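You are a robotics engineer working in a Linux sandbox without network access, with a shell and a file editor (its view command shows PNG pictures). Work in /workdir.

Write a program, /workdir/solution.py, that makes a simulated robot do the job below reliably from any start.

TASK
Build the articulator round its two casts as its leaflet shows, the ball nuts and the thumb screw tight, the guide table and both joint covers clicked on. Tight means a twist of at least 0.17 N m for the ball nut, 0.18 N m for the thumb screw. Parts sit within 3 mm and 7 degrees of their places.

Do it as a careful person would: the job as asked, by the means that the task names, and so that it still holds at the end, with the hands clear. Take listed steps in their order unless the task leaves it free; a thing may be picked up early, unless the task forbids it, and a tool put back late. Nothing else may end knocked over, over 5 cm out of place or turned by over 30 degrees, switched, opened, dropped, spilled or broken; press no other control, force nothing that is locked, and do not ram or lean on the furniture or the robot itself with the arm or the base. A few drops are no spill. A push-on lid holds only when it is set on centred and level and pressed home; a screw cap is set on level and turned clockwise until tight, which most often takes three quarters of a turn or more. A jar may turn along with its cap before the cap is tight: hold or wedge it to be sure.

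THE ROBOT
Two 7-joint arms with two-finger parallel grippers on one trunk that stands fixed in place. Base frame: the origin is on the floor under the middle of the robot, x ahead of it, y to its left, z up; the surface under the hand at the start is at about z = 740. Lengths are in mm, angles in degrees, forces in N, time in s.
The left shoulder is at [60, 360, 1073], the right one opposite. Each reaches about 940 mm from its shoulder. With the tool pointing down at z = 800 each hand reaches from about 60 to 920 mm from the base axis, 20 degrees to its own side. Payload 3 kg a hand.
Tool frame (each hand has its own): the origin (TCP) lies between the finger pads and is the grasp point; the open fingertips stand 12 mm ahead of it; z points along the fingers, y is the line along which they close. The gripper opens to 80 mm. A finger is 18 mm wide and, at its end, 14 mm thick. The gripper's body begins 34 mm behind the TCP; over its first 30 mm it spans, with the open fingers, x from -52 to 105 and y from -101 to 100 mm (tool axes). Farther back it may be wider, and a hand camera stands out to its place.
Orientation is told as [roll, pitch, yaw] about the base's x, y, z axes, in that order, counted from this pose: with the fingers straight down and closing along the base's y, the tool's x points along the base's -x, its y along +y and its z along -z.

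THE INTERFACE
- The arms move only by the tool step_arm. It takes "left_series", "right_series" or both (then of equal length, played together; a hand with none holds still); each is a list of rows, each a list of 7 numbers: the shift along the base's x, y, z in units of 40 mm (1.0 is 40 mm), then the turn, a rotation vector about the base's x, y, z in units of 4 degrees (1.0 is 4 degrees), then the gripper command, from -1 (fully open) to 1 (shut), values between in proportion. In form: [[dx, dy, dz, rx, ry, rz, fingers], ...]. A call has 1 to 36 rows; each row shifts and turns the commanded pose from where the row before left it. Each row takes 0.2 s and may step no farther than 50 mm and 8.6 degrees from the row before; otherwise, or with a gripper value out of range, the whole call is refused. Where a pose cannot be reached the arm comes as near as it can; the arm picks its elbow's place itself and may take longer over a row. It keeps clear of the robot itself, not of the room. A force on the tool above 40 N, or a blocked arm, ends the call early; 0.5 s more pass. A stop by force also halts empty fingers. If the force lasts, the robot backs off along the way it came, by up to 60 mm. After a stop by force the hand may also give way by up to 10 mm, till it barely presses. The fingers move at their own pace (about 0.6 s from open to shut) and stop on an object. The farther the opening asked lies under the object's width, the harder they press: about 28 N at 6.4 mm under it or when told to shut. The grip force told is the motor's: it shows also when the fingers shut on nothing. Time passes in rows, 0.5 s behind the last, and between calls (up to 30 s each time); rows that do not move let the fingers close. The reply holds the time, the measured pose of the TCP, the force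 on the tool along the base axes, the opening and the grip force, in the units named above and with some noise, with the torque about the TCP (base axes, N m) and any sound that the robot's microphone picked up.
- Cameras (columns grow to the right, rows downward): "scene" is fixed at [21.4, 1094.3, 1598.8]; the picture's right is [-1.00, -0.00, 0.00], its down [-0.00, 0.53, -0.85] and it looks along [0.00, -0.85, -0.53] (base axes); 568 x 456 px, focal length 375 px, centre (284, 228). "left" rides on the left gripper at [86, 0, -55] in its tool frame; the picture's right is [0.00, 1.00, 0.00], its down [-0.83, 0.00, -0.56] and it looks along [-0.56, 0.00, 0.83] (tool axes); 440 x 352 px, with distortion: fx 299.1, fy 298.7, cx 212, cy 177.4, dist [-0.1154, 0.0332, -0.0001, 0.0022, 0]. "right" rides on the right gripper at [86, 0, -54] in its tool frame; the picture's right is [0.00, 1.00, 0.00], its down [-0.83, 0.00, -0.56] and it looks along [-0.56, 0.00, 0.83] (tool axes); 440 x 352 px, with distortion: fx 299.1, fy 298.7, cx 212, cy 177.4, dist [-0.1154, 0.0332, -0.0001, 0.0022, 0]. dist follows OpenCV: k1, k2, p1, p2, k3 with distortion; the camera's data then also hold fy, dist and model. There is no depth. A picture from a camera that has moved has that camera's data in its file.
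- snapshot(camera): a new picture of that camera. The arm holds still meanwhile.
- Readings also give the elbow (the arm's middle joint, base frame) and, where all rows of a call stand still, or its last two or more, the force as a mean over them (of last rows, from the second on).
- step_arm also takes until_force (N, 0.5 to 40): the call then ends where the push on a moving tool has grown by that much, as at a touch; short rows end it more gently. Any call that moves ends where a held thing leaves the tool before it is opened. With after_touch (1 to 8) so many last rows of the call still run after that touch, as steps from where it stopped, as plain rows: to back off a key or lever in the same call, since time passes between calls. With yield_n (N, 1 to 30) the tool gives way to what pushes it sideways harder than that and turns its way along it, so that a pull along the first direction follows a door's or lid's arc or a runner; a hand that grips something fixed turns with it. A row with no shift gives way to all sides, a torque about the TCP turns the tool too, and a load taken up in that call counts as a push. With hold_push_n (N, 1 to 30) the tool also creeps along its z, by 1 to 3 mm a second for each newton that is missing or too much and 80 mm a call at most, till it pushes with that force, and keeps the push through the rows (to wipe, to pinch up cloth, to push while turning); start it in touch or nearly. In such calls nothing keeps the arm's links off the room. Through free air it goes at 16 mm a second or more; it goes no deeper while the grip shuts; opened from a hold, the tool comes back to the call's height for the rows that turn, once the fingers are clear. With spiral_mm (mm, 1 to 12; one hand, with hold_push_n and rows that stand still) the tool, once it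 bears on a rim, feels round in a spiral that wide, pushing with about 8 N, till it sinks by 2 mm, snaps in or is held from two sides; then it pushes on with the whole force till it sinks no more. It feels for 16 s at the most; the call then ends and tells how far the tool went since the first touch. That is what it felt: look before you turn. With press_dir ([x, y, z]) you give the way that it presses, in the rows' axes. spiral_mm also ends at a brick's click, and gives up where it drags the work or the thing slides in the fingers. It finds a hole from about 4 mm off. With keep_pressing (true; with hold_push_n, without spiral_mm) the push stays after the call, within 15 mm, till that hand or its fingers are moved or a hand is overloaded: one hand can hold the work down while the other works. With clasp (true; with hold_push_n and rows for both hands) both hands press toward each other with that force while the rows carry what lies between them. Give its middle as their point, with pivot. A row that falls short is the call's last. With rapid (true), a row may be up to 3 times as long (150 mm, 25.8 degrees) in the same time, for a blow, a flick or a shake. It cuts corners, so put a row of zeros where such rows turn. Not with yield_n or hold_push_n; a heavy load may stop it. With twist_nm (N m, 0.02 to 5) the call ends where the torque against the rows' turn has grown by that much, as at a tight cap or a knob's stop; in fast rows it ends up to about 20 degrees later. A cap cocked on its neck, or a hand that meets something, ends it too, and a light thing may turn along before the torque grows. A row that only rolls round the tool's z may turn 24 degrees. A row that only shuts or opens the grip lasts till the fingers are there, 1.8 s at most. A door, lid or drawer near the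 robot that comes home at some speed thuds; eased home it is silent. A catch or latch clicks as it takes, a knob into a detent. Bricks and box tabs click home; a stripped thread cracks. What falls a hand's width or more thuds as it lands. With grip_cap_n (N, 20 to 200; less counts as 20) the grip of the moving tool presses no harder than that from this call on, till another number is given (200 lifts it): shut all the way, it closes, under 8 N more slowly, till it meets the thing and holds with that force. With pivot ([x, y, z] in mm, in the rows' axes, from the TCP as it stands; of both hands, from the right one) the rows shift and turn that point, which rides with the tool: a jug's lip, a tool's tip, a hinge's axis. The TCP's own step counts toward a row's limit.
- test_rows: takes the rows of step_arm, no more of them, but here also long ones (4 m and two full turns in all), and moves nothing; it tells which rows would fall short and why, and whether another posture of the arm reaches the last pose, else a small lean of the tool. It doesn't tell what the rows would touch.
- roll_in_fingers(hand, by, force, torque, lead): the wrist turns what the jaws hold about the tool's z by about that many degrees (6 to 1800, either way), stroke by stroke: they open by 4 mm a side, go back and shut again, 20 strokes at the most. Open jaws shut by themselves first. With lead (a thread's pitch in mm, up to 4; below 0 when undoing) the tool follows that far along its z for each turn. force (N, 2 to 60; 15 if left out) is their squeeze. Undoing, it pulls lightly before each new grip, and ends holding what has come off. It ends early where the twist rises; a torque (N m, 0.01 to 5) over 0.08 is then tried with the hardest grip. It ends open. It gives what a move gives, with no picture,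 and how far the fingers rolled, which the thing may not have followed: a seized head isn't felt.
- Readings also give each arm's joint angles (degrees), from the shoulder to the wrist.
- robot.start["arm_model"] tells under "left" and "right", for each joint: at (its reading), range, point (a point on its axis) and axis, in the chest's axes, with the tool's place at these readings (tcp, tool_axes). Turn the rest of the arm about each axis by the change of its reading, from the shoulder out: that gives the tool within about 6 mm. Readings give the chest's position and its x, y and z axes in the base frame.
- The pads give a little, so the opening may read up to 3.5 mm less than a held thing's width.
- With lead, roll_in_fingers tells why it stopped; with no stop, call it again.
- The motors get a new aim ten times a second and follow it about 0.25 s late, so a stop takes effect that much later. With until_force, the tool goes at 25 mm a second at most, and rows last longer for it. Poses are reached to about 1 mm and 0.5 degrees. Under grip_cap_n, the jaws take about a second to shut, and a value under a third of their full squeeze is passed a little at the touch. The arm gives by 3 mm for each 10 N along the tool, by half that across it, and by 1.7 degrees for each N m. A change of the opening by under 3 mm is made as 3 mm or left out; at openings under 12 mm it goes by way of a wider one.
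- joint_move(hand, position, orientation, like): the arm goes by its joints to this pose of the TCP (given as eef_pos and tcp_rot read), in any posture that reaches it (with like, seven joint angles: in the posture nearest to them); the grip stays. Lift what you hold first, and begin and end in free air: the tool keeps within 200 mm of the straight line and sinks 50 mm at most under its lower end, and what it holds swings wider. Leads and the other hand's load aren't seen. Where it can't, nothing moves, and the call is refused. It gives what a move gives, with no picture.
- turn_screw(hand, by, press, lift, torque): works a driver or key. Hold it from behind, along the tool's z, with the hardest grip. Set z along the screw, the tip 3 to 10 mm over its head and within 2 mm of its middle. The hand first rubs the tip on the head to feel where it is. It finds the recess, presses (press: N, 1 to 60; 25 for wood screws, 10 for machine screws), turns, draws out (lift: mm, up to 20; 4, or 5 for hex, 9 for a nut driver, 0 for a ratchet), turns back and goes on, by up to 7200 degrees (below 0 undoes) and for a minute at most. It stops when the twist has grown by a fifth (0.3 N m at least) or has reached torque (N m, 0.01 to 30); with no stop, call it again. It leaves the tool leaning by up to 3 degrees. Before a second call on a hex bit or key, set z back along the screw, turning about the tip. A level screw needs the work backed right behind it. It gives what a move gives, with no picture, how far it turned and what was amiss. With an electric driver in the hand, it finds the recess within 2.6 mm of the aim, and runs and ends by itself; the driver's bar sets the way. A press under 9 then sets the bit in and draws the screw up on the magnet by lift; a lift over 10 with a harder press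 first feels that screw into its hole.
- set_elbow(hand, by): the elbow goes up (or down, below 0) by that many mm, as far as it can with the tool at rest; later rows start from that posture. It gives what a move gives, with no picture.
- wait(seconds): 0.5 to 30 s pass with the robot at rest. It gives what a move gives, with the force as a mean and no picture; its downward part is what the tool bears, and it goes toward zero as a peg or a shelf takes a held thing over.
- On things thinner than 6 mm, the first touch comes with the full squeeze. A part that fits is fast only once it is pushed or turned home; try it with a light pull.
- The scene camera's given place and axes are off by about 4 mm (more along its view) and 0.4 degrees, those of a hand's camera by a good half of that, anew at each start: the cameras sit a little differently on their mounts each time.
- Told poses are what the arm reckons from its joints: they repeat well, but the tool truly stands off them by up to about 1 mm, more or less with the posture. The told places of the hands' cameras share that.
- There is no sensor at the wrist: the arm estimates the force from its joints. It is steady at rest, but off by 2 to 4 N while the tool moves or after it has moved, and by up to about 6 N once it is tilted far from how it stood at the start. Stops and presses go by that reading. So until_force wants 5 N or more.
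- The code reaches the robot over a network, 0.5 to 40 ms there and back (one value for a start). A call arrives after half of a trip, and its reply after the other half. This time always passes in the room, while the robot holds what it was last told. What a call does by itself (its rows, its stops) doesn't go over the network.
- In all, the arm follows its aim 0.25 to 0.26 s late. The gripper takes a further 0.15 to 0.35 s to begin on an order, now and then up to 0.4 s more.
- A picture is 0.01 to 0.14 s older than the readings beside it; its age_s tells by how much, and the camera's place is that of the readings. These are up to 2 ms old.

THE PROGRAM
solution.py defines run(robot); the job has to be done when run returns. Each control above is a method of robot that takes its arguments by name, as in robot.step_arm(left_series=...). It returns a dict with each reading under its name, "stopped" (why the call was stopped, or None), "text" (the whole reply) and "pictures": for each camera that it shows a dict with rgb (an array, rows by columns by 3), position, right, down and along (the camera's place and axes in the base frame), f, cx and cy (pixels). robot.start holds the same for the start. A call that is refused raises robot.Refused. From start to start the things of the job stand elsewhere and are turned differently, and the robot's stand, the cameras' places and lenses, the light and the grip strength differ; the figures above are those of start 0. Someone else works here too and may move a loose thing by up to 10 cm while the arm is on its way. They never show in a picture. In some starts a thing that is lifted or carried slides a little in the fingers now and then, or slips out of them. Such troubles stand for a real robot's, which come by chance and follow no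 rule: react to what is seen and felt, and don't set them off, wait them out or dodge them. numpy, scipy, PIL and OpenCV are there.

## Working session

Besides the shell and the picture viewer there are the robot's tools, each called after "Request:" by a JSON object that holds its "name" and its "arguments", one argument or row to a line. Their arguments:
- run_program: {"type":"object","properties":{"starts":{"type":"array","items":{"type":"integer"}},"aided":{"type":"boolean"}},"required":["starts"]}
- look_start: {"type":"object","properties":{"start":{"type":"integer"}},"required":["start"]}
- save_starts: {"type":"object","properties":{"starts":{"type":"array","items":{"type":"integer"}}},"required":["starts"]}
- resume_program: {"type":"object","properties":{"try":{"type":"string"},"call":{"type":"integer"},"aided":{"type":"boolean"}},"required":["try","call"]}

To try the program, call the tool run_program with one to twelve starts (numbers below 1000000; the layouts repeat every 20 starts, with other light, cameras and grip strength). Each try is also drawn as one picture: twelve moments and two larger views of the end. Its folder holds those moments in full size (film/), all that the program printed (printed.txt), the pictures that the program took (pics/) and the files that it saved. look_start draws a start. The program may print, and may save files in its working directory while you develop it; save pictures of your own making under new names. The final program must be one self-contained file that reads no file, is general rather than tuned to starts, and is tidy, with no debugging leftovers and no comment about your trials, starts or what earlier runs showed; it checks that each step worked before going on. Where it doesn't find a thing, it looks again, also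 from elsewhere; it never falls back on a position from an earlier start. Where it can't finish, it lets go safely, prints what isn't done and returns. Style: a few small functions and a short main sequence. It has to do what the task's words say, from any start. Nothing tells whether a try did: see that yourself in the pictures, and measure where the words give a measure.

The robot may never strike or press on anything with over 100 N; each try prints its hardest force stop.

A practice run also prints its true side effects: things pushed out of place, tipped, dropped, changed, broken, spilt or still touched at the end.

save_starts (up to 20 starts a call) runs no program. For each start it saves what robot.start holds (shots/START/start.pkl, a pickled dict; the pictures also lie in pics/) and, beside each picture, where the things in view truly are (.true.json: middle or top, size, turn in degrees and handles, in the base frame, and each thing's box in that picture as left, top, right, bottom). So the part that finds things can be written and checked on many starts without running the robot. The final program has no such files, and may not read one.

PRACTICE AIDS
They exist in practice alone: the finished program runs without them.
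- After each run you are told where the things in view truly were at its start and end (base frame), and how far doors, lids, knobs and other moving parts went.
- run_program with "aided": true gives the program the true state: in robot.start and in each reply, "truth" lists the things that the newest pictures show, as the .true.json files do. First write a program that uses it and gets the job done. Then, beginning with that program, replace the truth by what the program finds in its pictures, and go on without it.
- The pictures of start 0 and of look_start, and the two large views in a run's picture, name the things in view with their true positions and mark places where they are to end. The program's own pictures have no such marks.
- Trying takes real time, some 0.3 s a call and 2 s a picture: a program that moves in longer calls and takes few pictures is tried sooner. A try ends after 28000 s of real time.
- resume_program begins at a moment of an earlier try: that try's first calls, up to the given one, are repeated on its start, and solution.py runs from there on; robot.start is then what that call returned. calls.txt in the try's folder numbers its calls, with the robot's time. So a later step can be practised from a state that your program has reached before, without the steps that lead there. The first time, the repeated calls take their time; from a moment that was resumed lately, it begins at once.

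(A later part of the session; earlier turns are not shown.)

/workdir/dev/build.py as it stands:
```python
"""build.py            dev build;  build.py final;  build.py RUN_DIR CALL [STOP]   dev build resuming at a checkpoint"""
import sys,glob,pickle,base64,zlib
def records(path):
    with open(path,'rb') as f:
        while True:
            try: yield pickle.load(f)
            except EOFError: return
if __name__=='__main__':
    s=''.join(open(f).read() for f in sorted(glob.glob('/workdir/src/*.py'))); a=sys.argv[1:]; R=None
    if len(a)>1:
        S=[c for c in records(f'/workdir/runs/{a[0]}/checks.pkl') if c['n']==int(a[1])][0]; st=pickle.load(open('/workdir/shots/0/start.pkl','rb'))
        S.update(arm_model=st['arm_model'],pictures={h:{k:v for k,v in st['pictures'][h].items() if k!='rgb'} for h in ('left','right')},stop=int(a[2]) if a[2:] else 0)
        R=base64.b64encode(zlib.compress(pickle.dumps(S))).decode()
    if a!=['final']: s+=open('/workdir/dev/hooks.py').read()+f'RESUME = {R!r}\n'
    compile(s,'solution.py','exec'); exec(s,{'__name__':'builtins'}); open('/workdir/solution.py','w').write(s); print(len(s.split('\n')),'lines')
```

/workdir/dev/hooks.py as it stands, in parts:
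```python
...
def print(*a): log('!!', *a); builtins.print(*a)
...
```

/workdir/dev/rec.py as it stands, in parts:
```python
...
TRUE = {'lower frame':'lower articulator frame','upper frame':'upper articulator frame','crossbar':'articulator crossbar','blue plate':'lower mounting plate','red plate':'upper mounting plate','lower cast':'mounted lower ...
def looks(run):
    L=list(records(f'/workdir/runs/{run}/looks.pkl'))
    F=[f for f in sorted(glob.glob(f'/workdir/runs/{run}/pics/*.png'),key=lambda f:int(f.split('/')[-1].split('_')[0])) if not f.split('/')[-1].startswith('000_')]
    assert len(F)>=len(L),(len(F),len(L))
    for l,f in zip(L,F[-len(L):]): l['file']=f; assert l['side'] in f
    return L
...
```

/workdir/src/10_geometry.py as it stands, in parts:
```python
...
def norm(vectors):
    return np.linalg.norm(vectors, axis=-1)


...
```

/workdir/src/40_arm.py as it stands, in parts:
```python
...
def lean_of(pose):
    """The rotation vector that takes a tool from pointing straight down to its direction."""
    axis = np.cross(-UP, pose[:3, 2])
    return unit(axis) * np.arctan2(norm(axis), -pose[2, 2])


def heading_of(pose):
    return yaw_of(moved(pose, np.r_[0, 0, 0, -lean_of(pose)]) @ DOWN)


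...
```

```bash
cd /workdir && cp -r src old/src_v5; cat dev/t_nut.py; OMP_NUM_THREADS=1 python3 dev/t_nut.py $(cd runs; ls -d 034*) | cut -c1-260; ls runs/034_start120
```

```text
exec(open('/workdir/dev/rec.py').read())
import re
for run in sys.argv[1:]:
    L=list(records(f'/workdir/runs/{run}/looks.pkl')); tw={int(m[1])-1:(int(m[2]),m[3],m[4],m[5]) for m in re.finditer(r'p(\d+)\]\s+t (\d+) (\S+) sw \S+ z(\S+) F(\S+)',open(f'/workdir/runs/{run}/log.txt').read())}
    for part in (11,12,15):
        M=[l for l in L if l['part']==part and ('advance' in l['tag'] or 'set_down' in l['tag'])]; out=[]; y0=None
        for l in M:
            t=min([t for t in l['truth'] if t['name']==('thumb screw' if part==15 else 'ball nut')],key=lambda t:norm(l['tool'][:3,3]-t['centre']),default=None)
            f=[t for t in l['truth'] if t['name']==(TRUE['red plate'] if part==15 else TRUE['lower frame'])]
            if not t or not f: continue
            rel=f[0]['yaw']-t['yaw']
            if 'set_down' in l['tag']: y0=rel; continue
            if l['i'] not in tw or y0 is None: continue
            n,q,z,F=tw[l['i']]; a=n+wrap(rel-y0-n)
            if n>2125 or 2060<n<2075: out.append(f'{n}:{a:.0f}/{q}')
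        if out: print(run,part,f'start rel {wrap(y0):.0f} end rel {wrap(rel):.0f}',*out)
034_start120 11 start rel -129 end rel -114 2070:2070/0.15 2130:2129/0.10 2142:2141/0.18 2154:2153/-0.05 2166:2164/0.18 2178:2173/0.46B 2185:2175/0.45B
034_start120 12 start rel 58 end rel 68 2070:2068/0.09 2130:2128/0.04 2142:2140/0.04 2154:2152/0.17 2166:2158/0.14 2178:2159/0.20B 2185:2164/0.32B 2192:2170/0.40B
034_start120 15 start rel -40 end rel -9 2070:2062/-0.03 2130:2123/0.11 2142:2135/0.17 2154:2146/0.23B 2161:2153/0.11 2168:2160/0.16 2180:2172/0.17 2192:2184/0.42B 2199:2191/0.41B
034_start121 11 start rel 114 end rel 141 2070:2068/-0.07 2130:2128/0.07 2142:2140/-0.01 2154:2152/0.01 2166:2164/0.11 2178:2175/0.19B 2185:2181/0.23B 2192:2183/0.20B 2199:2183/0.14B 2206:2184/0.02 2213:2184/-0.01 2225:2184/0.04 2237:2184/-0.08Bslip 2244:2184/
034_start121 12 start rel -38 end rel -26 2070:2070/-0.13 2130:2130/-0.06 2142:2142/0.00 2154:2154/-0.02 2166:2165/0.09 2178:2171/0.09Bslip 2185:2171/0.16B 2192:2172/0.07Bslip 2199:2172/-0.02Bslip
034_start121 15 start rel -115 end rel -87 2070:2063/-0.11 2130:2121/-0.18 2142:2134/-0.21 2154:2145/-0.15 2166:2158/-0.01 2178:2169/0.00 2190:2181/0.21B 2197:2188/0.28B
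034_start122 11 start rel 122 end rel 116 2070:2089/-0.08 2130:2149/0.00 2142:2154/0.18B 2149:2154/0.22Bslip 2156:2154/0.13B 2163:2154/0.03Bslip 2170:2154/-0.16Bslip
034_start122 12 start rel -81 end rel -73 2070:2068/-0.12 2130:2128/0.04 2142:2140/-0.14 2154:2152/0.03 2166:2163/0.26B 2173:2168/0.31B
034_start122 15 start rel 155 end rel 179 2070:2062/0.02 2130:2122/0.03 2142:2135/-0.09 2154:2147/-0.06 2166:2157/0.08 2178:2169/0.09 2190:2181/0.23B 2197:2182/0.18B 2204:2184/0.30B
034_start123 11 start rel 111 end rel 125 2070:2055/-0.04 2130:2116/0.09 2142:2127/0.05 2154:2139/-0.04 2166:2151/0.02 2178:2163/0.17 2190:2172/0.41B 2197:2173/0.36B 2204:2174/0.33B
034_start123 12 start rel 96 end rel 107 2070:2072/0.18 2130:2132/0.10 2142:2144/0.18 2154:2155/0.17 2166:2166/0.36B 2173:2170/0.36B 2180:2171/0.27B
034_start123 15 start rel 97 end rel 124 2070:2067/-0.08 2130:2127/0.05 2142:2139/0.04 2154:2150/0.07 2166:2161/0.21 2178:2173/0.02 2190:2183/0.43B 2197:2187/0.49B
034_start125 11 start rel -25 end rel -20 2070:2087/-0.13 2130:2147/-0.10 2142:2159/0.12B 2149:2165/0.43B
034_start125 12 start rel -175 end rel -161 2070:2073/-0.26 2130:2133/-0.02 2142:2145/-0.11 2154:2157/0.03 2166:2167/0.26B 2173:2173/0.33B 2180:2174/0.29B 2187:2174/0.06B
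034_start125 15 start rel -150 end rel -114 2070:2063/-0.13 2130:2123/-0.12 2142:2135/-0.04 2154:2147/-0.15 2166:2158/0.14 2178:2170/0.16B 2185:2177/0.18B 2192:2184/0.13 2199:2190/0.17B 2206:2196/0.43B
034_start127 11 start rel -92 end rel -77 2070:2079/0.00 2130:2138/0.05 2142:2150/0.08 2154:2162/0.13B 2161:2168/0.16B 2168:2175/0.39B
034_start127 12 start rel 65 end rel 105 2070:2073/-0.04 2130:2133/0.09 2142:2145/0.07 2154:2156/-0.02 2166:2168/0.26B 2173:2175/0.15B 2180:2180/0.12B 2187:2184/0.13B 2194:2191/0.10 2201:2197/0.13B 2208:2200/0.04B
034_start127 15 start rel 70 end rel 114 2070:2065/-0.22 2130:2125/-0.05 2142:2137/-0.17 2154:2149/-0.12 2166:2160/0.01 2178:2171/0.06 2190:2183/0.24B 2197:2189/0.28B 2204:2196/0.21B 2211:2201/0.20B 2218:2204/0.30B
034_start133 11 start rel -37 end rel -29 2070:2067/-0.03 2130:2127/0.07 2142:2139/0.08 2154:2151/0.09 2166:2162/0.26B 2173:2168/0.34B
034_start133 12 start rel 43 end rel 56 2070:2079/-0.04 2130:2140/0.03 2142:2151/-0.07 2154:2163/0.19B 2161:2169/0.24B 2168:2172/0.25B 2175:2173/0.27B
034_start133 15 start rel 38 end rel 60 2070:2063/0.00 2130:2123/-0.06 2142:2135/-0.01 2154:2147/0.05 2166:2158/0.05 2178:2169/0.18B 2185:2176/0.22B 2192:2182/0.40B
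034_start24 11 start rel -143 end rel -135 2070:2084/-0.04 2130:2143/-0.05 2142:2155/0.25B 2149:2161/0.29B 2156:2168/0.41B
034_start24 12 start rel -64 end rel -54 2070:2051/0.05 2130:2112/-0.03 2142:2124/-0.06 2154:2136/0.12 2166:2147/0.06 2178:2159/0.13 2190:2168/0.37B 2197:2170/0.32B
034_start24 15 start rel -124 end rel -99 2070:2065/-0.08 2130:2125/-0.02 2142:2137/-0.08 2154:2148/0.01 2166:2160/0.02 2178:2171/0.15B 2185:2177/0.13B 2192:2180/0.24B 2199:2185/0.28B
calls.txt
checks.pkl
film
film.png
joints.pkl
log.txt
looks.pkl
pics
printed.txt
solution.py
```

View /workdir/runs/034_start123/film.png

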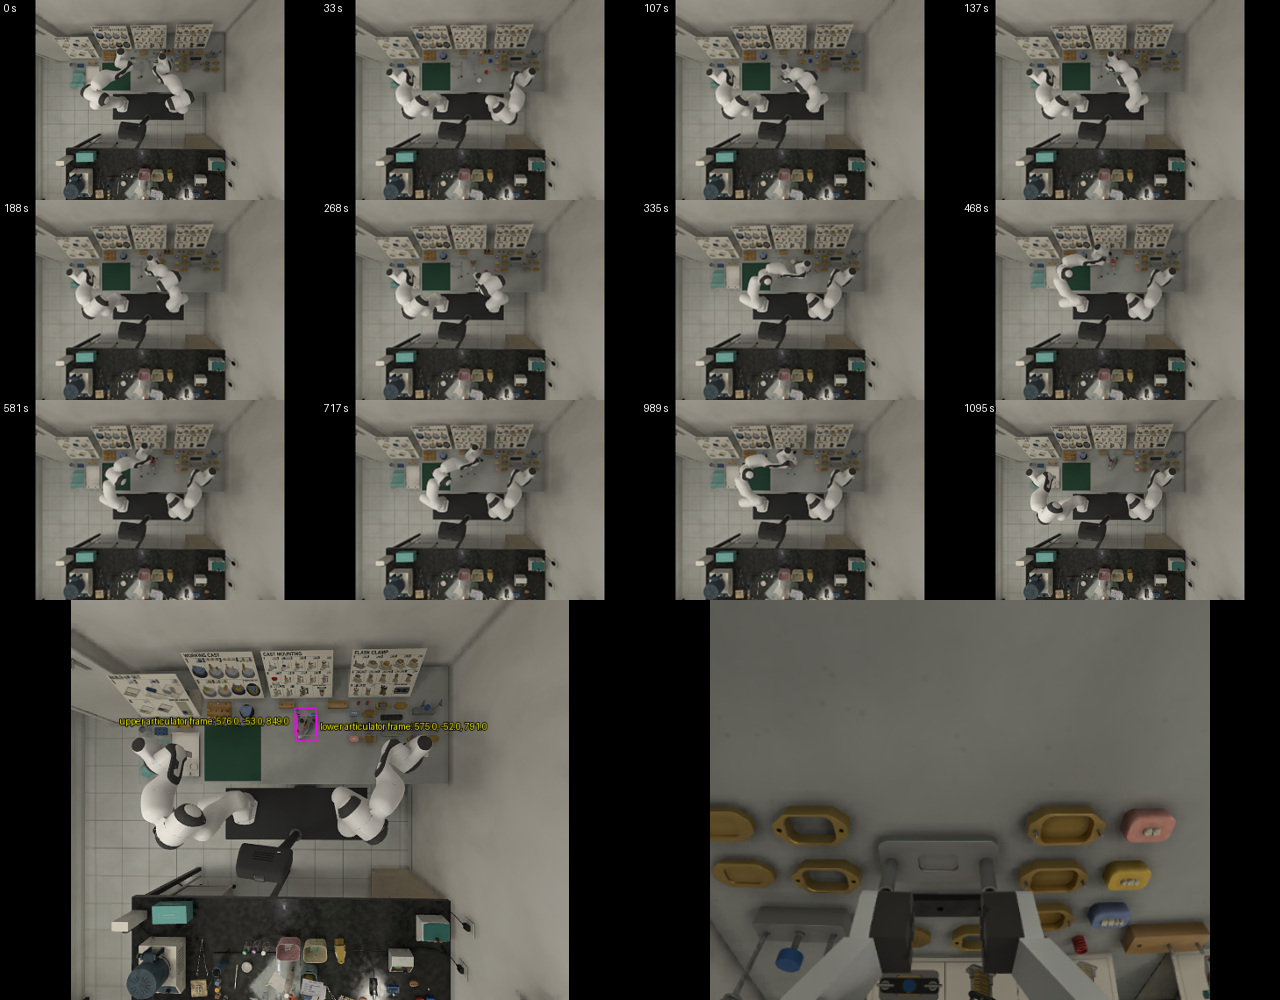

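```bash
cd /workdir && for s in 123 125 121; do echo == $s; grep -n "====\| t " runs/034_start$s/log.txt | awk '/====/{print $0} / t [0-9]/{ if ($5>2140 || $0 ~ /B/) print $0}' | grep -v "====.*\(plate\|cast\|wax\|pillar\|cover\|guide\|pin\|frame\|crossbar\)" | sed 's/^[0-9]*:\[[0-9]* [0-9]*s//' | cut -c1-110; done
```

```text
== 123
 p0] ==== None real 0
 p89] ==== ball nut real 707
 p99]     t 1318 0.23B sw -0.0 z0.9 F1 est -87.6 -88.0 
 p111]     t 2142 0.05 sw -0.0 z-0.1 F10 est -87.6 -87.0 
 p112]     t 2154 -0.04 sw -0.0 z0.1 F9 est -87.6 -87.0 
 p113]     t 2166 0.02 sw -0.2 z0.0 F10 est -87.8 -87.0 
 p114]     t 2178 0.17 sw 0.2 z-0.1 F11 est -87.6 -87.0 
 p115]     t 2190 0.41B sw -0.0 z-0.2 F10 est -87.6 -88.0 
 p116]     t 2197 0.36B sw -4.3 z-0.5 F9 est -91.9 -92.0 
 p117]     t 2204 0.33B sw -7.4 z-0.6 F10 est -99.4 -99.0 TIGHT
 p119] ==== ball nut real 1158
 p138]     t 2142 0.18 sw 0.1 z0.4 F8 est -99.4 -99.0 
 p139]     t 2154 0.17 sw -0.6 z0.3 F9 est -99.9 -99.0 
 p140]     t 2166 0.36B sw 0.2 z0.2 F9 est -99.7 -99.0 
 p141]     t 2173 0.36B sw -2.3 z0.1 F8 est -102.1 -102.0 
 p142]     t 2180 0.27B sw -6.8 z-0.0 F10 est -108.8 -108.0 TIGHT
 p158] ==== thumb screw real 1729
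 p182]     t 2142 0.04 sw 0.1 z1.3 F13 est -108.5 [-109.0, 0, 2, 2, 1, 1] 
 p183]     t 2154 0.07 sw -0.1 z1.2 F11 est -108.5 [-109.0, 0, 2, 2, 1, 0] 
 p184]     t 2166 0.21 sw -0.1 z1.2 F13 est -108.6 [-109.0, 0, 2, 2, 1, 0] 
 p185]     t 2178 0.02 sw 0.0 z1.2 F12 est -108.6 [-109.0, 0, 2, 2, 1, 0] 
 p186]     t 2190 0.43B sw -0.1 z1.0 F10 est -108.7 [-109.0, 0, 2, 2, 0, 0] 
 p187]     t 2197 0.49B sw -0.0 z1.0 F11 est -108.7 [-109.0, 0, 2, 2, 0, 0] TIGHT
== 125
 p0] ==== None real 0
 p76] ==== ball nut real 645
 p84]     t 410 -0.14B sw -1.0 z0.5 F2 est -89.6 -89.0 
 p99]     t 2142 0.12B sw 0.2 z1.0 F8 est -89.4 -89.0 
 p100]     t 2149 0.43B sw -0.1 z0.8 F8 est -89.5 -89.0 TIGHT
 p102] ==== ball nut real 1055
 p121]     t 2142 -0.11 sw 0.1 z0.4 F9 est -89.3 -89.0 
 p122]     t 2154 0.03 sw 0.2 z0.2 F8 est -89.1 -89.0 
 p123]     t 2166 0.26B sw 0.0 z0.1 F7 est -89.1 -89.0 
 p124]     t 2173 0.33B sw -0.0 z0.0 F6 est -89.1 -89.0 
 p125]     t 2180 0.29B sw -5.9 z-0.1 F8 est -95.0 -95.0 
 p126]     t 2187 0.06B sw -6.9 z-0.1 F7 est -101.9 -102.0 TIGHT
 p140] ==== thumb screw real 1632
 p162]     t 2142 -0.04 sw -0.3 z0.4 F7 est -103.0 [-103.0, 0, 0, -1, -2, -3] 
 p163]     t 2154 -0.15 sw 0.4 z0.4 F6 est -102.6 [-103.0, 0, 0, -1, -2, -3] 
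 p164]     t 2166 0.14 sw 0.0 z0.3 F4 est -102.5 [-103.0, 0, 0, -1, -2, -4] 
 p165]     t 2178 0.16B sw 0.0 z0.1 F5 est -102.5 [-103.0, 0, 0, -1, -2, -4] 
 p166]     t 2185 0.18B sw -0.0 z0.1 F4 est -102.5 [-103.0, -1, 0, -1, -2, -4] 
 p167]     t 2192 0.13 sw -0.2 z0.1 F4 est -102.7 [-103.0, -1, 0, -2, -2, -4] 
 p168]     t 2199 0.17B sw -0.2 z0.1 F4 est -102.8 [-103.0, -1, 0, -2, -2, -4] 
 p169]     t 2206 0.43B sw 0.0 z0.1 F4 est -102.8 [-103.0, -1, 0, -2, -2, -4] TIGHT
== 121
 p0] ==== None real 0
 p87] ==== ball nut real 696
 p106]     t 2142 -0.01 sw -0.2 z0.5 F11 est 86.7 87.0 
 p107]     t 2154 0.01 sw 0.3 z0.5 F12 est 87.0 87.0 
 p108]     t 2166 0.11 sw -0.1 z0.2 F10 est 86.9 87.0 
 p109]     t 2178 0.19B sw -0.1 z0.1 F11 est 86.8 87.0 
 p110]     t 2185 0.23B sw 0.1 z0.3 F11 est 86.9 87.0 
 p111]     t 2192 0.20B sw 0.0 z-0.4 F12 est 86.9 87.0 
 p112]     t 2199 0.14B sw 0.3 z-1.0 F8 est 87.2 87.0 
 p113]     t 2206 0.02 sw 0.0 z-1.5 F8 est 87.2 87.0 
 p114]     t 2213 -0.01 sw 0.2 z-1.8 F6 est 87.3 87.0 
 p115]     t 2225 0.04 sw -0.1 z-2.2 F6 est 87.3 87.0 
 p116]     t 2237 -0.08Bslip sw -0.2 z-0.6 F10 est 87.1 87.0 
 p117]     t 2244 0.04 sw -0.0 z-1.2 F6 est 87.0 87.0 
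 p118]     t 2251 -0.20 sw -0.0 z-1.9 F6 est 87.0 87.0 
 p119]     t 2263 -0.06Bslip sw 0.1 z-0.6 F11 est 87.1 87.0 
 p120]     t 2270 -0.06 sw 0.1 z-1.1 F7 est 87.2 87.0 
 p121]     t 2277 -0.09 sw 0.1 z-1.6 F8 est 87.3 87.0 
 p122]     t 2289 0.14B sw -1.5 z-2.1 F6 est 85.9 86.0 
 p123]     t 2296 0.12Bslip sw 0.2 z-0.7 F11 est 86.1 86.0 TIGHT
 p125] ==== ball nut real 1257
 p144]     t 2142 0.00 sw 0.0 z0.4 F14 est 86.3 86.0 
 p145]     t 2154 -0.02 sw 0.1 z0.3 F14 est 86.3 86.0 
 p146]     t 2166 0.09 sw -0.1 z0.3 F15 est 86.3 86.0 
 p147]     t 2178 0.09Bslip sw -0.0 z-0.6 F12 est 86.2 86.0 
 p148]     t 2185 0.16B sw 0.1 z-1.2 F9 est 86.3 86.0 
 p149]     t 2192 0.07Bslip sw -0.1 z-2.1 F9 est 86.2 86.0 
 p150]     t 2199 -0.02Bslip sw -0.1 z-0.8 F10 est 86.1 86.0 TIGHT
 p166] ==== thumb screw real 1871
 p190]     t 2142 -0.21 sw -0.0 z1.0 F13 est 85.8 [86.0, -1, -1, -2, -4, -6] 
 p191]     t 2154 -0.15 sw 0.0 z1.1 F14 est 85.8 [86.0, -1, -1, -2, -4, -6] 
 p192]     t 2166 -0.01 sw 0.1 z1.1 F13 est 86.0 [86.0, -1, -1, -2, -4, -6] 
 p193]     t 2178 0.00 sw -0.0 z1.1 F13 est 85.9 [86.0, -1, -1, -2, -4, -6] 
 p194]     t 2190 0.21B sw -0.0 z1.1 F14 est 85.9 [86.0, -1, -1, -2, -4, -6] 
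 p195]     t 2197 0.28B sw 0.0 z1.1 F14 est 85.9 [86.0, -1, -1, -2, -4, -6] TIGHT
```

```bash
cd /workdir && grep -h "stack yaws" runs/034*/log.txt | cut -c1-80; for s in 121 133; do echo == $s; grep -B7 -A12 "!! Blue" runs/034_start$s/log.txt | cut -c1-170; done
```

```text
[478 799s p146]   stack yaws [-101.0, 0, 2, 3, 4, 4]
[624 1020s p184]   stack yaws [-101.0, -1, 0, -1, -2, -3]
[516 785s p158]   stack yaws [86.0, 0, 2, 3, 3, 3]
[666 1028s p197]   stack yaws [86.0, -1, -1, -3, -5, -6]
[465 754s p139]   stack yaws [-95.0, 0, 3, 3, 5, 3]
[616 993s p179]   stack yaws [-95.0, 0, 1, -1, -2, -5]
[479 782s p150]   stack yaws [-108.0, 0, 2, 3, 4, 3]
[628 1021s p189]   stack yaws [-109.0, 0, 2, 2, 0, 0]
[436 700s p134]   stack yaws [-102.0, -1, 1, 1, 3, 2]
[577 908s p171]   stack yaws [-103.0, -1, -1, -2, -3, -4]
[470 756s p144]   stack yaws [-98.0, 0, 1, 2, 4, 3]
[618 970s p184]   stack yaws [-98.0, -1, 0, 0, 0, -1]
[484 806s p151]   stack yaws [-87.0, 0, 1, 1, 3, 3]
[632 1039s p190]   stack yaws [-87.0, -1, -1, -2, -2, -4]
[438 708s p135]   stack yaws [-102.0, 0, 1, 3, 4, 3]
[582 931s p173]   stack yaws [-102.0, 0, 0, 0, -1, -3]
== 121
[0 0s p0] ==== None real 0
[0 0s p0] relocate
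[38 56s p18] ==== blue plate real 316
[42 95s p20]   frame right 0.67 [566.8  20.7 740. ] yaw 87.9 tilt 0.0 TRUE d[-0.1  0.5  0. ] yaw 0 tilt 0
[42 95s p20]   pick right lean 0 at [ 0.  -0.  13.5] room 10.2 78
[44 101s p21]   recheck1 c0.66 [402.7   3.7 740. ] yaw 24.6 tilt 0.0 TRUE d[0.3 0.3 0. ] yaw 0 tilt 0
[46 106s p21] !! Blue plate: the hand met something on its way.
[46 106s p21] free_hands
[49 109s p21] relocate
[55 121s p23]   unwound [-45.3 -23.2  -0.7 152.4  -0.5  50.8 -45.5]
[63 132s p27]   find blue plate 0.58 [349.5  32.  740. ] yaw 22.6 tilt 0.0
[67 140s p29]   frame left 0.67 [565.7  21.3 740. ] yaw 88.2 tilt 0.0 TRUE d[ 1. -0.  0.] yaw -0 tilt 0
[67 140s p29]   pick left lean 0 at [-0.  -0.  13.5] room 10.2 78
[69 147s p30]   recheck1 c0.61 [350.4  33.3 740. ] yaw 22.7 tilt 0.0 TRUE d[-0.4 -0.3  0. ] yaw 0 tilt 0
[71 150s p31]   recheck2 c0.33 [350.2  32.9 740. ] yaw 22.9 tilt 0.0 TRUE d[-0.2  0.1 -0. ] yaw 0 tilt 0
[73 152s p32]   picked w 56.9 22.7 off [ 0.9  0.1 -0.3] yaw 0.3 tilt 0.2
[75 157s p33]   regard 0.56 was 0.55 d [ 0.1  0.1 -0.2] [0.  0.7 0. ]  w 56.9 TRUE d[ 0.7  1.  -0.1] yaw 0 tilt 0
[75 157s p33]   confirm 0.56
[77 161s p33]   down [ 0.5 -0.7 -0.2] F [ 1.4 -1.2  0.8]
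== 133
[38 56s p18] ==== blue plate real 304
[42 95s p20]   frame right 0.66 [679.6   5.6 740. ] yaw -84.6 tilt 0.0 TRUE d[-0.3 -0.9  0. ] yaw -0 tilt 0
[42 95s p20]   pick right lean 0 at [-0.   0.  13.5] room 10.2 78
[44 102s p21]   recheck1 c0.69 [ 595.5 -171.4  740. ] yaw 92.7 tilt 0.0 TRUE d[-0.5 -0.6 -0. ] yaw 0 tilt 0
[46 106s p22]   recheck2 c0.43 [ 595.7 -171.2  740. ] yaw 92.7 tilt 0.0 TRUE d[-0.7 -0.8 -0. ] yaw 0 tilt 0
[48 107s p23]   picked w 56.9 32.0 off [ 1.1  0.  -0.5] yaw 0.0 tilt 0.2
[49 109s p23]    # stopped in row 6 (right hand): the held thing left the tool
[49 109s p23] !! Blue plate: stopped in row 6 (right hand): the held thing left the tool; the commanded pose is now the measured one.
[49 109s p23] free_hands
[53 114s p23] relocate
[72 154s p32]   find blue plate 0.66 [ 604.2 -170.5  740. ] yaw 95.6 tilt 0.0
[76 165s p34]   frame left 0.62 [678.8   4.6 740. ] yaw -84.8 tilt 0.0 TRUE d[0.5 0.1 0. ] yaw -0 tilt 0
[76 165s p34]   pick left lean 0 at [ 0.  -0.  13.5] room 10.2 78
[79 175s p35]   recheck1 c0.63 [ 604.7 -171.6  740. ] yaw 95.6 tilt 0.0 TRUE d[ 0.3  0.6 -0. ] yaw 0 tilt 0
[81 179s p36]   recheck2 c0.47 [ 604.5 -171.7  740. ] yaw 95.5 tilt 0.0 TRUE d[ 0.5  0.7 -0. ] yaw 1 tilt 0
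[84 182s p37]   picked w 56.9 32.2 off [ 0.9  0.1 -0.9] yaw 0.7 tilt 0.1
[86 186s p38]   regard 0.68 was 0.68 d [ 0.1  0.  -0.1] [-0.   0.1 -0. ]  w 56.9 TRUE d[0.8 0.9 0.4] yaw -0 tilt 0
[86 186s p38]   confirm 0.78
[88 190s p38]   down [ 0.6 -0.5 -0.3] F [-0.9  0.2  1.6]
[95 201s p40]   frame left 0.60 [678.9   4.1 740. ] yaw -84.8 tilt 0.0 TRUE d[0.4 0.6 0. ] yaw -0 tilt 0
```

```bash
cd /workdir && grep -h "   #" runs/034*/log.txt | sed 's/^\[[^]]*\] *//; s/[0-9.]\+/N/g' | sort | uniq -c | sort -rn | head -20; echo; awk '/==== ball nut/{n++} n==2' runs/034_start127/log.txt | awk '/==== upper/{exit} {print}' | cut -c1-150
```

```text
     24 # heard: snap
      1 # the left tool went since the first touch: [-N, N, -N]
      1 # stopped in row N (right hand): the torque grew by the amount asked
      1 # stopped in row N (right hand): the held thing left the tool
      1 # stopped in row N (left hand): the torque grew by the amount asked

[309 517s p100] ==== ball nut real 1054
[309 517s p100]   pick left lean 0 at [ 0. -0. 15.] room 10.0 45
[311 524s p101]   recheck1 c0.00 [349.7  87.5 740. ] yaw 5.5 tilt 0.0 TRUE d[-78.7  16.5   0.3] yaw 0 tilt 0
[311 524s p101] !! Ball nut: the ball nut is not where it lay.
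[311 524s p101] free_hands
[314 528s p101] relocate
[316 537s p101]   unwound [-45.9 -23.1  -0.2 152.2  -0.2  50.9 -45.8]
[320 543s p103]   find ball nut 0.50 [271.  104.2 740. ] yaw 3.1 tilt 0.0
[324 551s p105]   frame left 0.55 [589.4 -36.7 740. ] yaw -88.5 tilt 0.0 TRUE d[-0.1 -0.1 -0. ] yaw -0 tilt 0
[324 551s p105]   pick left lean 0 at [ 0.  0. 15.] room 10.0 45
[326 557s p106]   recheck1 c0.54 [269.9 103.7 740. ] yaw 3.1 tilt 0.0 TRUE d[1.1 0.3 0.3] yaw 0 tilt 0
[328 560s p107]   recheck2 c0.48 [269.9 103.8 740. ] yaw 3.1 tilt 0.0 TRUE d[1.1 0.2 0.3] yaw 0 tilt 0
[330 562s p108]   picked w 22.6 38.3 off [-0.1 -0.   0.6] yaw 0.0 tilt 0.0
[332 568s p109]   regard 0.57 was 0.57 d [ 0.  -0.  -0.2] [ 0. -0. -0.]  w 22.6 TRUE d[0.7 0.1 0.5] yaw 0 tilt 0
[332 568s p109]   confirm 0.44
[336 591s p109]    # the left tool went since the first touch: [-1.2, 2.1, -1.3]
[337 592s p109]   down [-0.1  3.6 -1.8] F [ 1.  -5.   4.7]
[340 594s p110]     t 129 0.00 sw 1.5 z-0.2 F12 est -87.1 -86.0 
[345 602s p110]     t R
[348 605s p111]     t 399 -0.03 sw -1.2 z-1.6 F11 est -88.2 -88.0 
[353 612s p111]     t R
[356 616s p112]     t 669 0.06 sw -0.3 z-0.8 F8 est -88.5 -89.0 
[361 623s p112]     t R
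[364 626s p113]     t 939 0.12 sw 0.1 z-1.1 F10 est -88.4 -88.0 
[369 634s p113]     t R
[372 638s p114]     t 1209 -0.04 sw 0.2 z-0.7 F9 est -88.3 -88.0 
[377 645s p114]     t R
[380 650s p115]     t 1479 -0.02 sw -0.0 z-0.9 F10 est -88.3 -88.0 
[385 657s p115]     t R
[388 661s p116]     t 1749 -0.02 sw 0.4 z-0.6 F12 est -87.9 -88.0 
[393 668s p116]     t R
[396 671s p117]     t 2019 -0.04 sw -0.2 z-1.1 F10 est -88.1 -88.0 
[401 678s p117]     t R
[404 680s p118]     t 2070 -0.04 sw -0.1 z-0.6 F10 est -88.2 -88.0 
[406 681s p119]     t 2082 -0.01 sw -0.1 z-0.6 F9 est -88.2 -88.0 
[408 682s p120]     t 2094 0.05 sw 0.5 z-0.6 F10 est -87.7 -88.0 
[410 683s p121]     t 2106 -0.02 sw -0.0 z-0.6 F9 est -87.8 -88.0 
[412 684s p122]     t 2118 0.03 sw -0.4 z-0.6 F11 est -88.1 -88.0 
[414 684s p123]     t 2130 0.09 sw 0.3 z-0.7 F9 est -87.8 -88.0 
[416 685s p124]     t 2142 0.07 sw -0.1 z-0.7 F11 est -87.9 -88.0 
[418 686s p125]     t 2154 -0.02 sw -0.6 z-1.0 F10 est -88.6 -88.0 
[420 687s p126]     t 2166 0.26B sw -0.3 z-1.1 F10 est -88.8 -88.0 
[422 688s p127]     t 2173 0.15B sw 0.5 z-1.1 F9 est -88.3 -88.0 
[424 689s p128]     t 2180 0.12B sw -1.7 z-1.1 F12 est -90.1 -90.0 
[426 690s p129]     t 2187 0.13B sw -3.0 z-1.1 F11 est -93.0 -93.0 
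[428 691s p130]     t 2194 0.10 sw -0.3 z-1.1 F10 est -93.3 -93.0 
[430 692s p131]     t 2201 0.13B sw -1.7 z-1.1 F10 est -95.1 -94.0 
[432 693s p132]     t 2208 0.04B sw -3.5 z-1.0 F12 est -98.5 -98.0 TIGHT
[439 704s p134]   frame left 0.56 [601.  -22.1 740. ] yaw -97.7 tilt 0.0 TRUE d[ 0.3  0.1 -0. ] yaw -0 tilt 0
[439 704s p134]   verify c0.48 [ 0.1 -0.6 -0. ] yaw 3.5 tilt 0.0 TRUE d[-0.2 -0.4  0.3] yaw 0 tilt 0
```

```bash
cd /workdir && for s in 120 121 122 123 125 127 133 24; do echo -n "$s: "; awk '/==== thumb/{n=1} n==1' runs/034_start$s/log.txt | grep " t [0-9].*\]" | awk '{ if ($5<2080) printf "%s:%s(%s,%s) ", $5, $(NF), $6,$10}' | tr -d ']'; echo; done
```

```text
120: 137:1(0.18,F10) 407:1(0.08,F8) 677:1(-0.01,F9) 947:0(-0.08,F9) 1217:-1(0.13,F8) 1487:-1(0.09,F9) 1757:-2(-0.08,F9) 2027:-2(0.02,F8) 2070:-3(-0.03,F11) 
121: 135:-2(-0.24,F13) 405:-3(-0.19,F10) 675:-2(-0.12,F13) 945:-4(-0.05,F15) 1215:-4(-0.10,F12) 1485:-5(-0.03,F15) 1755:-5(-0.04,F15) 2025:-6(-0.05,F12) 2070:-5(-0.11,F13) 
122: 140:3(-0.04,F10) 410:2(-0.05,F10) 680:1(-0.08,F11) 950:0(-0.08,F12) 1220:-1(0.09,F10) 1490:-1(-0.13,F9) 1760:-2(-0.03,F10) 2030:-3(0.01,F11) 2070:-4(0.02,F12) 
123: 140:5(0.17,F11) 410:4(0.07,F10) 680:4(0.10,F9) 950:2(0.21,F11) 1220:2(0.17,F12) 1490:1(0.07,F11) 1760:0(0.08,F10) 2030:0(0.05,F10) 2070:0(-0.08,F11) 
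125: 143:0(-0.13,F5) 413:-1(-0.01,F10) 683:-2(-0.32,F10) 953:-2(-0.23,F10) 1223:-2(-0.06,F9) 1493:-2(-0.17,F7) 1763:-2(-0.12,F7) 2033:-3(-0.16,F8) 2070:-3(-0.13,F7) 
127: 140:4(0.08,F8) 410:3(-0.11,F6) 680:3(-0.13,F7) 950:3(-0.18,F11) 1220:2(-0.22,F10) 1490:1(-0.12,F7) 1760:1(-0.18,F9) 2030:0(-0.18,F7) 2070:0(-0.22,F11) 
133: 137:1(0.03,F6) 407:1(-0.06,F10) 677:0(0.05,F10) 947:-1(0.04,F10) 1217:-1(-0.06,F8) 1487:-2(-0.09,F11) 1757:-2(-0.05,F12) 2027:-3(0.05,F12) 2070:-3(0.00,F10) 
24: 138:3(-0.06,F10) 408:1(-0.11,F8) 678:1(-0.07,F9) 948:0(-0.10,F9) 1218:0(-0.07,F11) 1488:-1(0.02,F12) 1758:-2(-0.12,F10) 2028:-2(0.02,F11) 2070:-2(-0.08,F13) 
```

```bash
cd /workdir; cat dev/rec.py; cat > dev/t_tip.py <<'EOF'
exec(open('/workdir/dev/rec.py').read())
run,part=sys.argv[1],int(sys.argv[2])
L=[l for l in records(f'/workdir/runs/{run}/looks.pkl') if l['part']==part and ('advance' in l['tag'] or 'set_down' in l['tag'] or 'verify' in l['tag'])]
for l in L:
    t=min([t for t in l['truth'] if t['name']==('thumb screw' if part==15 else 'ball nut')],key=lambda t:norm(l['tool'][:3,3]-t['centre']),default=None)
    f=[t for t in l['truth'] if t['name']==TRUE['lower frame']]
    if t and f: print(l['i'],l['tag'][-8:],'tool',l['tool'][:3,3].round(1),'lean',np.degrees(lean_of(l['tool']))[:2].round(1),'h %.0f'%heading_of(l['tool']),'nut-tool',(t['centre']-l['tool'][:3,3]).round(1),'tilt',t['tilt'],'frame',f[0]['centre'],f[0]['yaw'],f[0]['tilt'])
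EOF
OMP_NUM_THREADS=1 python3 dev/t_tip.py 034_start127 12; sed -n '332,341p' runs/034_start127/calls.txt | cut -c1-330
```

```text
"""Loads the looks of a dev run."""
exec(open('/workdir/dev/sv.py').read())
from build import records
from PIL import Image
TRUE = {'lower frame':'lower articulator frame','upper frame':'upper articulator frame','crossbar':'articulator crossbar','blue plate':'lower mounting plate','red plate':'upper mounting plate','lower cast':'mounted lower cast','upper cast':'mounted upper cast','wax bite':'wax bite record','guide table':'incisal guide table','pillar':'articulator pillar'}
def looks(run):
    L=list(records(f'/workdir/runs/{run}/looks.pkl'))
    F=[f for f in sorted(glob.glob(f'/workdir/runs/{run}/pics/*.png'),key=lambda f:int(f.split('/')[-1].split('_')[0])) if not f.split('/')[-1].startswith('000_')]
    assert len(F)>=len(L),(len(F),len(L))
    for l,f in zip(L,F[-len(L):]): l['file']=f; assert l['side'] in f
    return L
def picture(l):
    a=[a for a in l['state']['arms'] if a['side']==l['side']][0]
    return Picture(dict(l['data'],rgb=np.array(Image.open(l['file']).convert('RGB'))),l['tool'],a['mount'],finger_shape(l['w']))
def world(l):
    b=Bench([])
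    for t,p,k in zip(b.things,l['state']['poses'],l['state']['built']): t.pose,t.built=p,k
    return b
def true_thing(l,kind,pose):
    m=carry(pose,kind.shape.middle)
    return min([t for t in l['truth'] if t['name']==TRUE.get(kind.name,kind.name)],key=lambda t:norm(m-t['centre']),default=None)
def true_of(l,kind,pose):
    t=true_thing(l,kind,pose); m=carry(pose,kind.shape.middle)
    return '' if not t else f"TRUE d{(t['centre']-m).round(1)} yaw {wrap(t['yaw']-yaw_of(pose),kind.period) if kind.period else 0:.1f} tilt {t['tilt']}"
def draw(p,items,scale=2):
    im=cv2.resize(bgr(p),None,fx=scale,fy=scale,interpolation=cv2.INTER_CUBIC)
    for shape,pose,col in items:
        for q in p.project(carry(pose,p.contour(shape,pose)[:,:3]))[0]: cv2.circle(im,tuple(((q+.5)*scale-.5).round().astype(int)),1,col,-1)
    return im
108 set_down tool [651.3 -90.2 869.2] lean [-0.   0.2] h -89 nut-tool [ 0.7  0.2 -2.2] tilt 0 frame [582.0, -37.0, 791.0] -89.0 0
109 /advance tool [650.5 -85.4 850.8] lean [-0.1 -0.7] h 143 nut-tool [ 0.5 -0.6  0.2] tilt 0 frame [580.0, -35.0, 791.0] -86.0 0
110 /advance tool [652.3 -87.  848.7] lean [ 0.  -0.5] h 143 nut-tool [-0.3  1.   1.3] tilt 0 frame [582.0, -34.0, 791.0] -88.0 0
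111 /advance tool [652.2 -87.  848.7] lean [-0.1 -0.4] h 143 nut-tool [-0.2  1.   0.3] tilt 0 frame [583.0, -33.0, 791.0] -89.0 0
112 /advance tool [651.3 -84.6 847.7] lean [ 0.2 -0.1] h 143 nut-tool [ 1.7 -1.4  0.3] tilt 1 frame [584.0, -33.0, 792.0] -88.0 1
113 /advance tool [651.1 -85.3 847.3] lean [-0.1 -0.2] h 143 nut-tool [ 0.9 -0.7  0.7] tilt 0 frame [583.0, -33.0, 791.0] -88.0 0
114 /advance tool [651.1 -85.  846.4] lean [-0.1 -0.2] h 143 nut-tool [ 0.9 -1.   0.6] tilt 0 frame [583.0, -33.0, 791.0] -88.0 0
115 /advance tool [651.2 -85.1 845.9] lean [ 0.  -0.3] h 143 nut-tool [ 1.8 -0.9  0.1] tilt 0 frame [583.0, -33.0, 791.0] -88.0 0
116 /advance tool [651.2 -85.1 844.7] lean [-0.  -0.4] h 143 nut-tool [ 0.8 -0.9  0.3] tilt 0 frame [583.0, -33.0, 791.0] -88.0 0
117 /advance tool [653.  -85.3 845. ] lean [-0.4  0.1] h 2 nut-tool [-1.   0.3  0. ] tilt 0 frame [583.0, -33.0, 791.0] -88.0 0
118 /advance tool [653.  -85.6 845. ] lean [-0.4  0.1] h -10 nut-tool [-1.   0.6  0. ] tilt 0 frame [583.0, -33.0, 791.0] -88.0 0
119 /advance tool [652.9 -85.8 845. ] lean [-0.4  0.1] h -22 nut-tool [-0.9  0.8  0. ] tilt 0 frame [583.0, -33.0, 791.0] -88.0 0
120 /advance tool [652.5 -86.  845. ] lean [-0.2  0.2] h -34 nut-tool [-0.5  1.   0. ] tilt 0 frame [583.0, -33.0, 791.0] -88.0 0
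121 /advance tool [652.4 -86.2 845. ] lean [-0.2  0.2] h -46 nut-tool [-0.4  1.2  0. ] tilt 0 frame [583.0, -33.0, 791.0] -88.0 0
122 /advance tool [652.2 -86.3 844.9] lean [-0.1  0.2] h -58 nut-tool [-0.2  1.3  0.1] tilt 0 frame [583.0, -33.0, 791.0] -88.0 0
123 /advance tool [652.  -86.4 844.9] lean [-0.   0.1] h -70 nut-tool [0.  1.4 0.1] tilt 0 frame [583.0, -33.0, 791.0] -88.0 0
124 /advance tool [651.9 -86.5 844.6] lean [0.1 0.1] h -82 nut-tool [0.1 1.5 0.4] tilt 0 frame [583.0, -33.0, 791.0] -88.0 0
125 /advance tool [651.7 -86.5 844.5] lean [ 0.1 -0. ] h -94 nut-tool [0.3 1.5 0.5] tilt 0 frame [583.0, -33.0, 791.0] -88.0 0
126 /advance tool [651.6 -86.5 844.5] lean [ 0.2 -0. ] h -101 nut-tool [0.4 1.5 0.5] tilt 0 frame [583.0, -33.0, 791.0] -88.0 0
127 /advance tool [651.6 -86.3 844.5] lean [ 0.2 -0.1] h -108 nut-tool [0.4 1.3 0.5] tilt 0 frame [585.0, -31.0, 791.0] -90.0 0
128 /advance tool [651.9 -86.2 844.5] lean [0.3 0.1] h -115 nut-tool [1.1 1.2 0.5] tilt 0 frame [588.0, -27.0, 791.0] -93.0 0
129 /advance tool [651.6 -86.1 844.5] lean [ 0.3 -0.1] h -122 nut-tool [1.4 1.1 0.5] tilt 0 frame [588.0, -27.0, 791.0] -93.0 0
130 /advance tool [651.6 -86.  844.5] lean [ 0.2 -0.2] h -129 nut-tool [1.4 1.  0.5] tilt 0 frame [589.0, -26.0, 791.0] -94.0 0
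131 /advance tool [651.9 -85.7 844.6] lean [ 0.2 -0.1] h -136 nut-tool [1.1 0.7 0.4] tilt 0 frame [594.0, -21.0, 791.0] -98.0 0
132 /inspect tool [601.9 -20.7 943.2] lean [-0.1  0.5] h -70 nut-tool [ 66.1  44.7 -98.2] tilt 0 frame [594.0, -21.0, 791.0] -98.0 0
133 /inspect tool [601.7 -21.1 943.6] lean [-0.4 -0. ] h 30 nut-tool [ 66.3  45.1 -98.6] tilt 0 frame [594.0, -21.0, 791.0] -98.0 0
332 568.5 s snapshot
333 570.2 s step_arm
334 572.0 s step_arm
335 573.7 s step_arm
336 591.0 s step_arm
337 592.1 s step_arm
338 592.8 s step_arm
339 594.5 s step_arm
340 594.5 s snapshot
341 595.5 s step_arm
```

```bash
cd /workdir && cat > /tmp/a.py <<'EOF'
exec(open('/workdir/dev/rec.py').read())
for j in records('/workdir/runs/034_start127/joints.pkl'):
    if 329<=j[0]<=339: print(j[0],j[1],j[2][:3,3].round(1),j[3])
EOF
OMP_NUM_THREADS=1 python3 /tmp/a.py; for s in 120 121 122 123 125 127 133 24; do echo -n "$s: "; grep "  down" runs/034_start$s/log.txt | sed 's/.*down \[\([^]]*\)\].*/\1/' | awk '{printf "%.1f/%.1f ", sqrt($1*$1+$2*$2),$3}'; echo; done; cat src/20_parts.py | sed -n '1,110p' | grep -A8 "def nut_shape\|def lower_frame_shape\|def crossbar_shape\|def screw_shape\|def upper_frame_shape"
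```

```text
331 left [651.3 -90.2 869.2] [ 12.   55.4  37.2  74.1 -34.3  61.7 -35.3]
333 left [650.8 -90.2 859.9] [ 12.2  56.   36.8  74.2 -34.5  60.9 -35.2]
334 left [651.3 -90.2 856. ] [ 12.4  56.4  36.5  74.  -34.5  60.7 -35.2]
335 left [651.4 -90.5 855.8] [ 12.4  56.3  36.4  74.2 -34.5  60.3 -35.2]
337 left [650.7 -86.6 851.4] [ 12.8  55.2  34.6  76.  -33.3  58.2 -35.6]
120: 0.1/-0.0 1.1/-0.0 0.5/-0.2 1.1/-0.4 1.3/-0.6 0.8/-0.1 0.2/-0.1 0.5/-0.3 0.4/-0.5 0.2/0.1 0.4/0.1 1.1/-0.1 0.3/-0.1 0.4/0.3 0.8/-0.5 0.4/-0.5 0.9/-0.7 
121: 0.9/-0.2 0.2/0.2 0.5/0.0 0.3/0.1 0.5/0.3 0.7/0.5 0.3/-0.1 0.5/0.0 1.0/-1.3 0.7/-0.4 0.4/-0.0 0.5/0.6 0.8/-0.1 1.3/-0.8 0.3/-0.3 0.9/-0.7 
122: 1.6/-0.6 0.2/-0.1 0.2/-0.0 0.6/1.0 0.4/-0.4 1.3/-0.2 0.4/0.2 0.4/0.0 0.7/-0.4 0.9/-0.2 0.8/-0.3 0.8/0.0 0.9/0.1 0.8/0.3 1.3/0.1 0.5/0.3 0.4/-0.8 0.3/-0.5 
123: 1.1/0.1 0.2/-0.2 0.3/0.1 0.6/0.2 0.1/-0.7 1.1/-0.6 0.5/0.1 0.2/-0.2 0.1/-0.2 0.5/0.1 0.3/-0.2 0.4/-0.5 0.4/0.1 0.9/0.2 0.1/-0.1 0.3/-0.7 0.6/-0.3 
125: 0.9/0.1 0.8/-0.3 0.9/-0.1 0.9/-0.7 0.6/-0.4 0.3/0.1 0.6/-0.1 0.1/0.8 1.0/-0.4 0.5/-0.1 0.3/-0.1 0.4/0.2 0.7/0.9 0.5/0.8 0.7/-0.5 0.4/-0.3 
127: 0.4/-0.2 0.5/0.5 0.7/-0.1 0.6/-0.7 0.4/-0.6 0.4/0.1 0.0/-0.3 0.9/-0.3 0.4/-1.5 0.4/-0.2 3.6/-1.8 1.1/-0.2 0.1/-0.1 0.5/0.3 0.5/0.0 0.6/-0.6 0.8/-0.4 
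133: 0.8/-0.3 0.4/0.6 0.9/0.1 0.6/-0.3 0.4/1.3 0.3/0.7 0.4/0.6 0.8/0.7 0.4/-0.1 0.4/0.1 0.1/0.9 0.1/-0.0 0.2/-0.2 0.8/-0.4 0.2/-0.3 0.6/-0.1 
24: 0.4/-0.2 0.6/0.3 0.6/0.1 0.9/-0.4 1.4/-0.3 0.5/-0.0 0.4/-0.3 0.7/-0.5 0.6/-0.2 0.3/0.6 0.2/0.3 0.6/0.4 0.7/-0.1 0.5/-0.0 0.5/-0.6 0.2/-0.7 
def lower_frame_shape():
    nose = mirrored([(11, -89.7), (17.2, -88), (21.8, -82), (36, -19.5), (36, 50)])
    shape = Shape(2).prism(rounded_bar(69, 44.8, 75, 5.2), 0, 16.4).prism(nose, 0, 16.4).welded()
    for post, peg in zip(POSTS, FRAME_PEGS):
        shape.cylinder(2.8, 16.4, 102, post, (0, 0.7, 0.5)).cylinder(2.8, 16.4, 21.7, peg, (0.3, 0.3, 0.3), tip=2.5)
    return drilled(shape, 4.4, 16.4, [FRONT_HOLE])


def upper_frame_shape():
    nose = mirrored([(7, -87.5), (14.5, -84), (17.7, -76), (22.2, 50)])
    shape = Shape(2).prism(rounded_bar(69, 45.8, 73.8, 5.3), 0, 9.7).prism(nose, 0, 9.7).welded()
    return drilled(drilled(shape, 4.4, 9.7, [FRONT_HOLE, (0, 0)]), 6.4, 9.7, POSTS)


def crossbar_shape():
    return drilled(Shape(2).prism(rounded_bar(67.1, -11.1, 11.1, 7.4), 0, 9.8), 3.9, 9.8, [(-55, 0), (55, 0)])


def lower_plate_shape():
    return pegged(drilled(Shape().cylinder(28.7, 0, 8.6), 3.2, 8.6, FRAME_PEGS), 8.6)


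def upper_plate_shape():
--
def nut_shape():
    return Shape().cylinder(12.4, 0, 10.6).ball(5.5, 17.9)


def pin_shape():
    return Shape().cylinder(7.4, 105, 119.2).cylinder(2.9, 0, 105, weights=(0, 0.5, 0))


def screw_shape():
    shape = Shape().cylinder(13.9, 25.2, 36).cylinder(7, 18, 25.2, weights=(0.3, 0.3, 0))
    return shape.cylinder(3, 0.9, 18, weights=(0.3, 1, 0.3))


def cover_shape():
    return Shape().cylinder(12, 0, 12.9)
```

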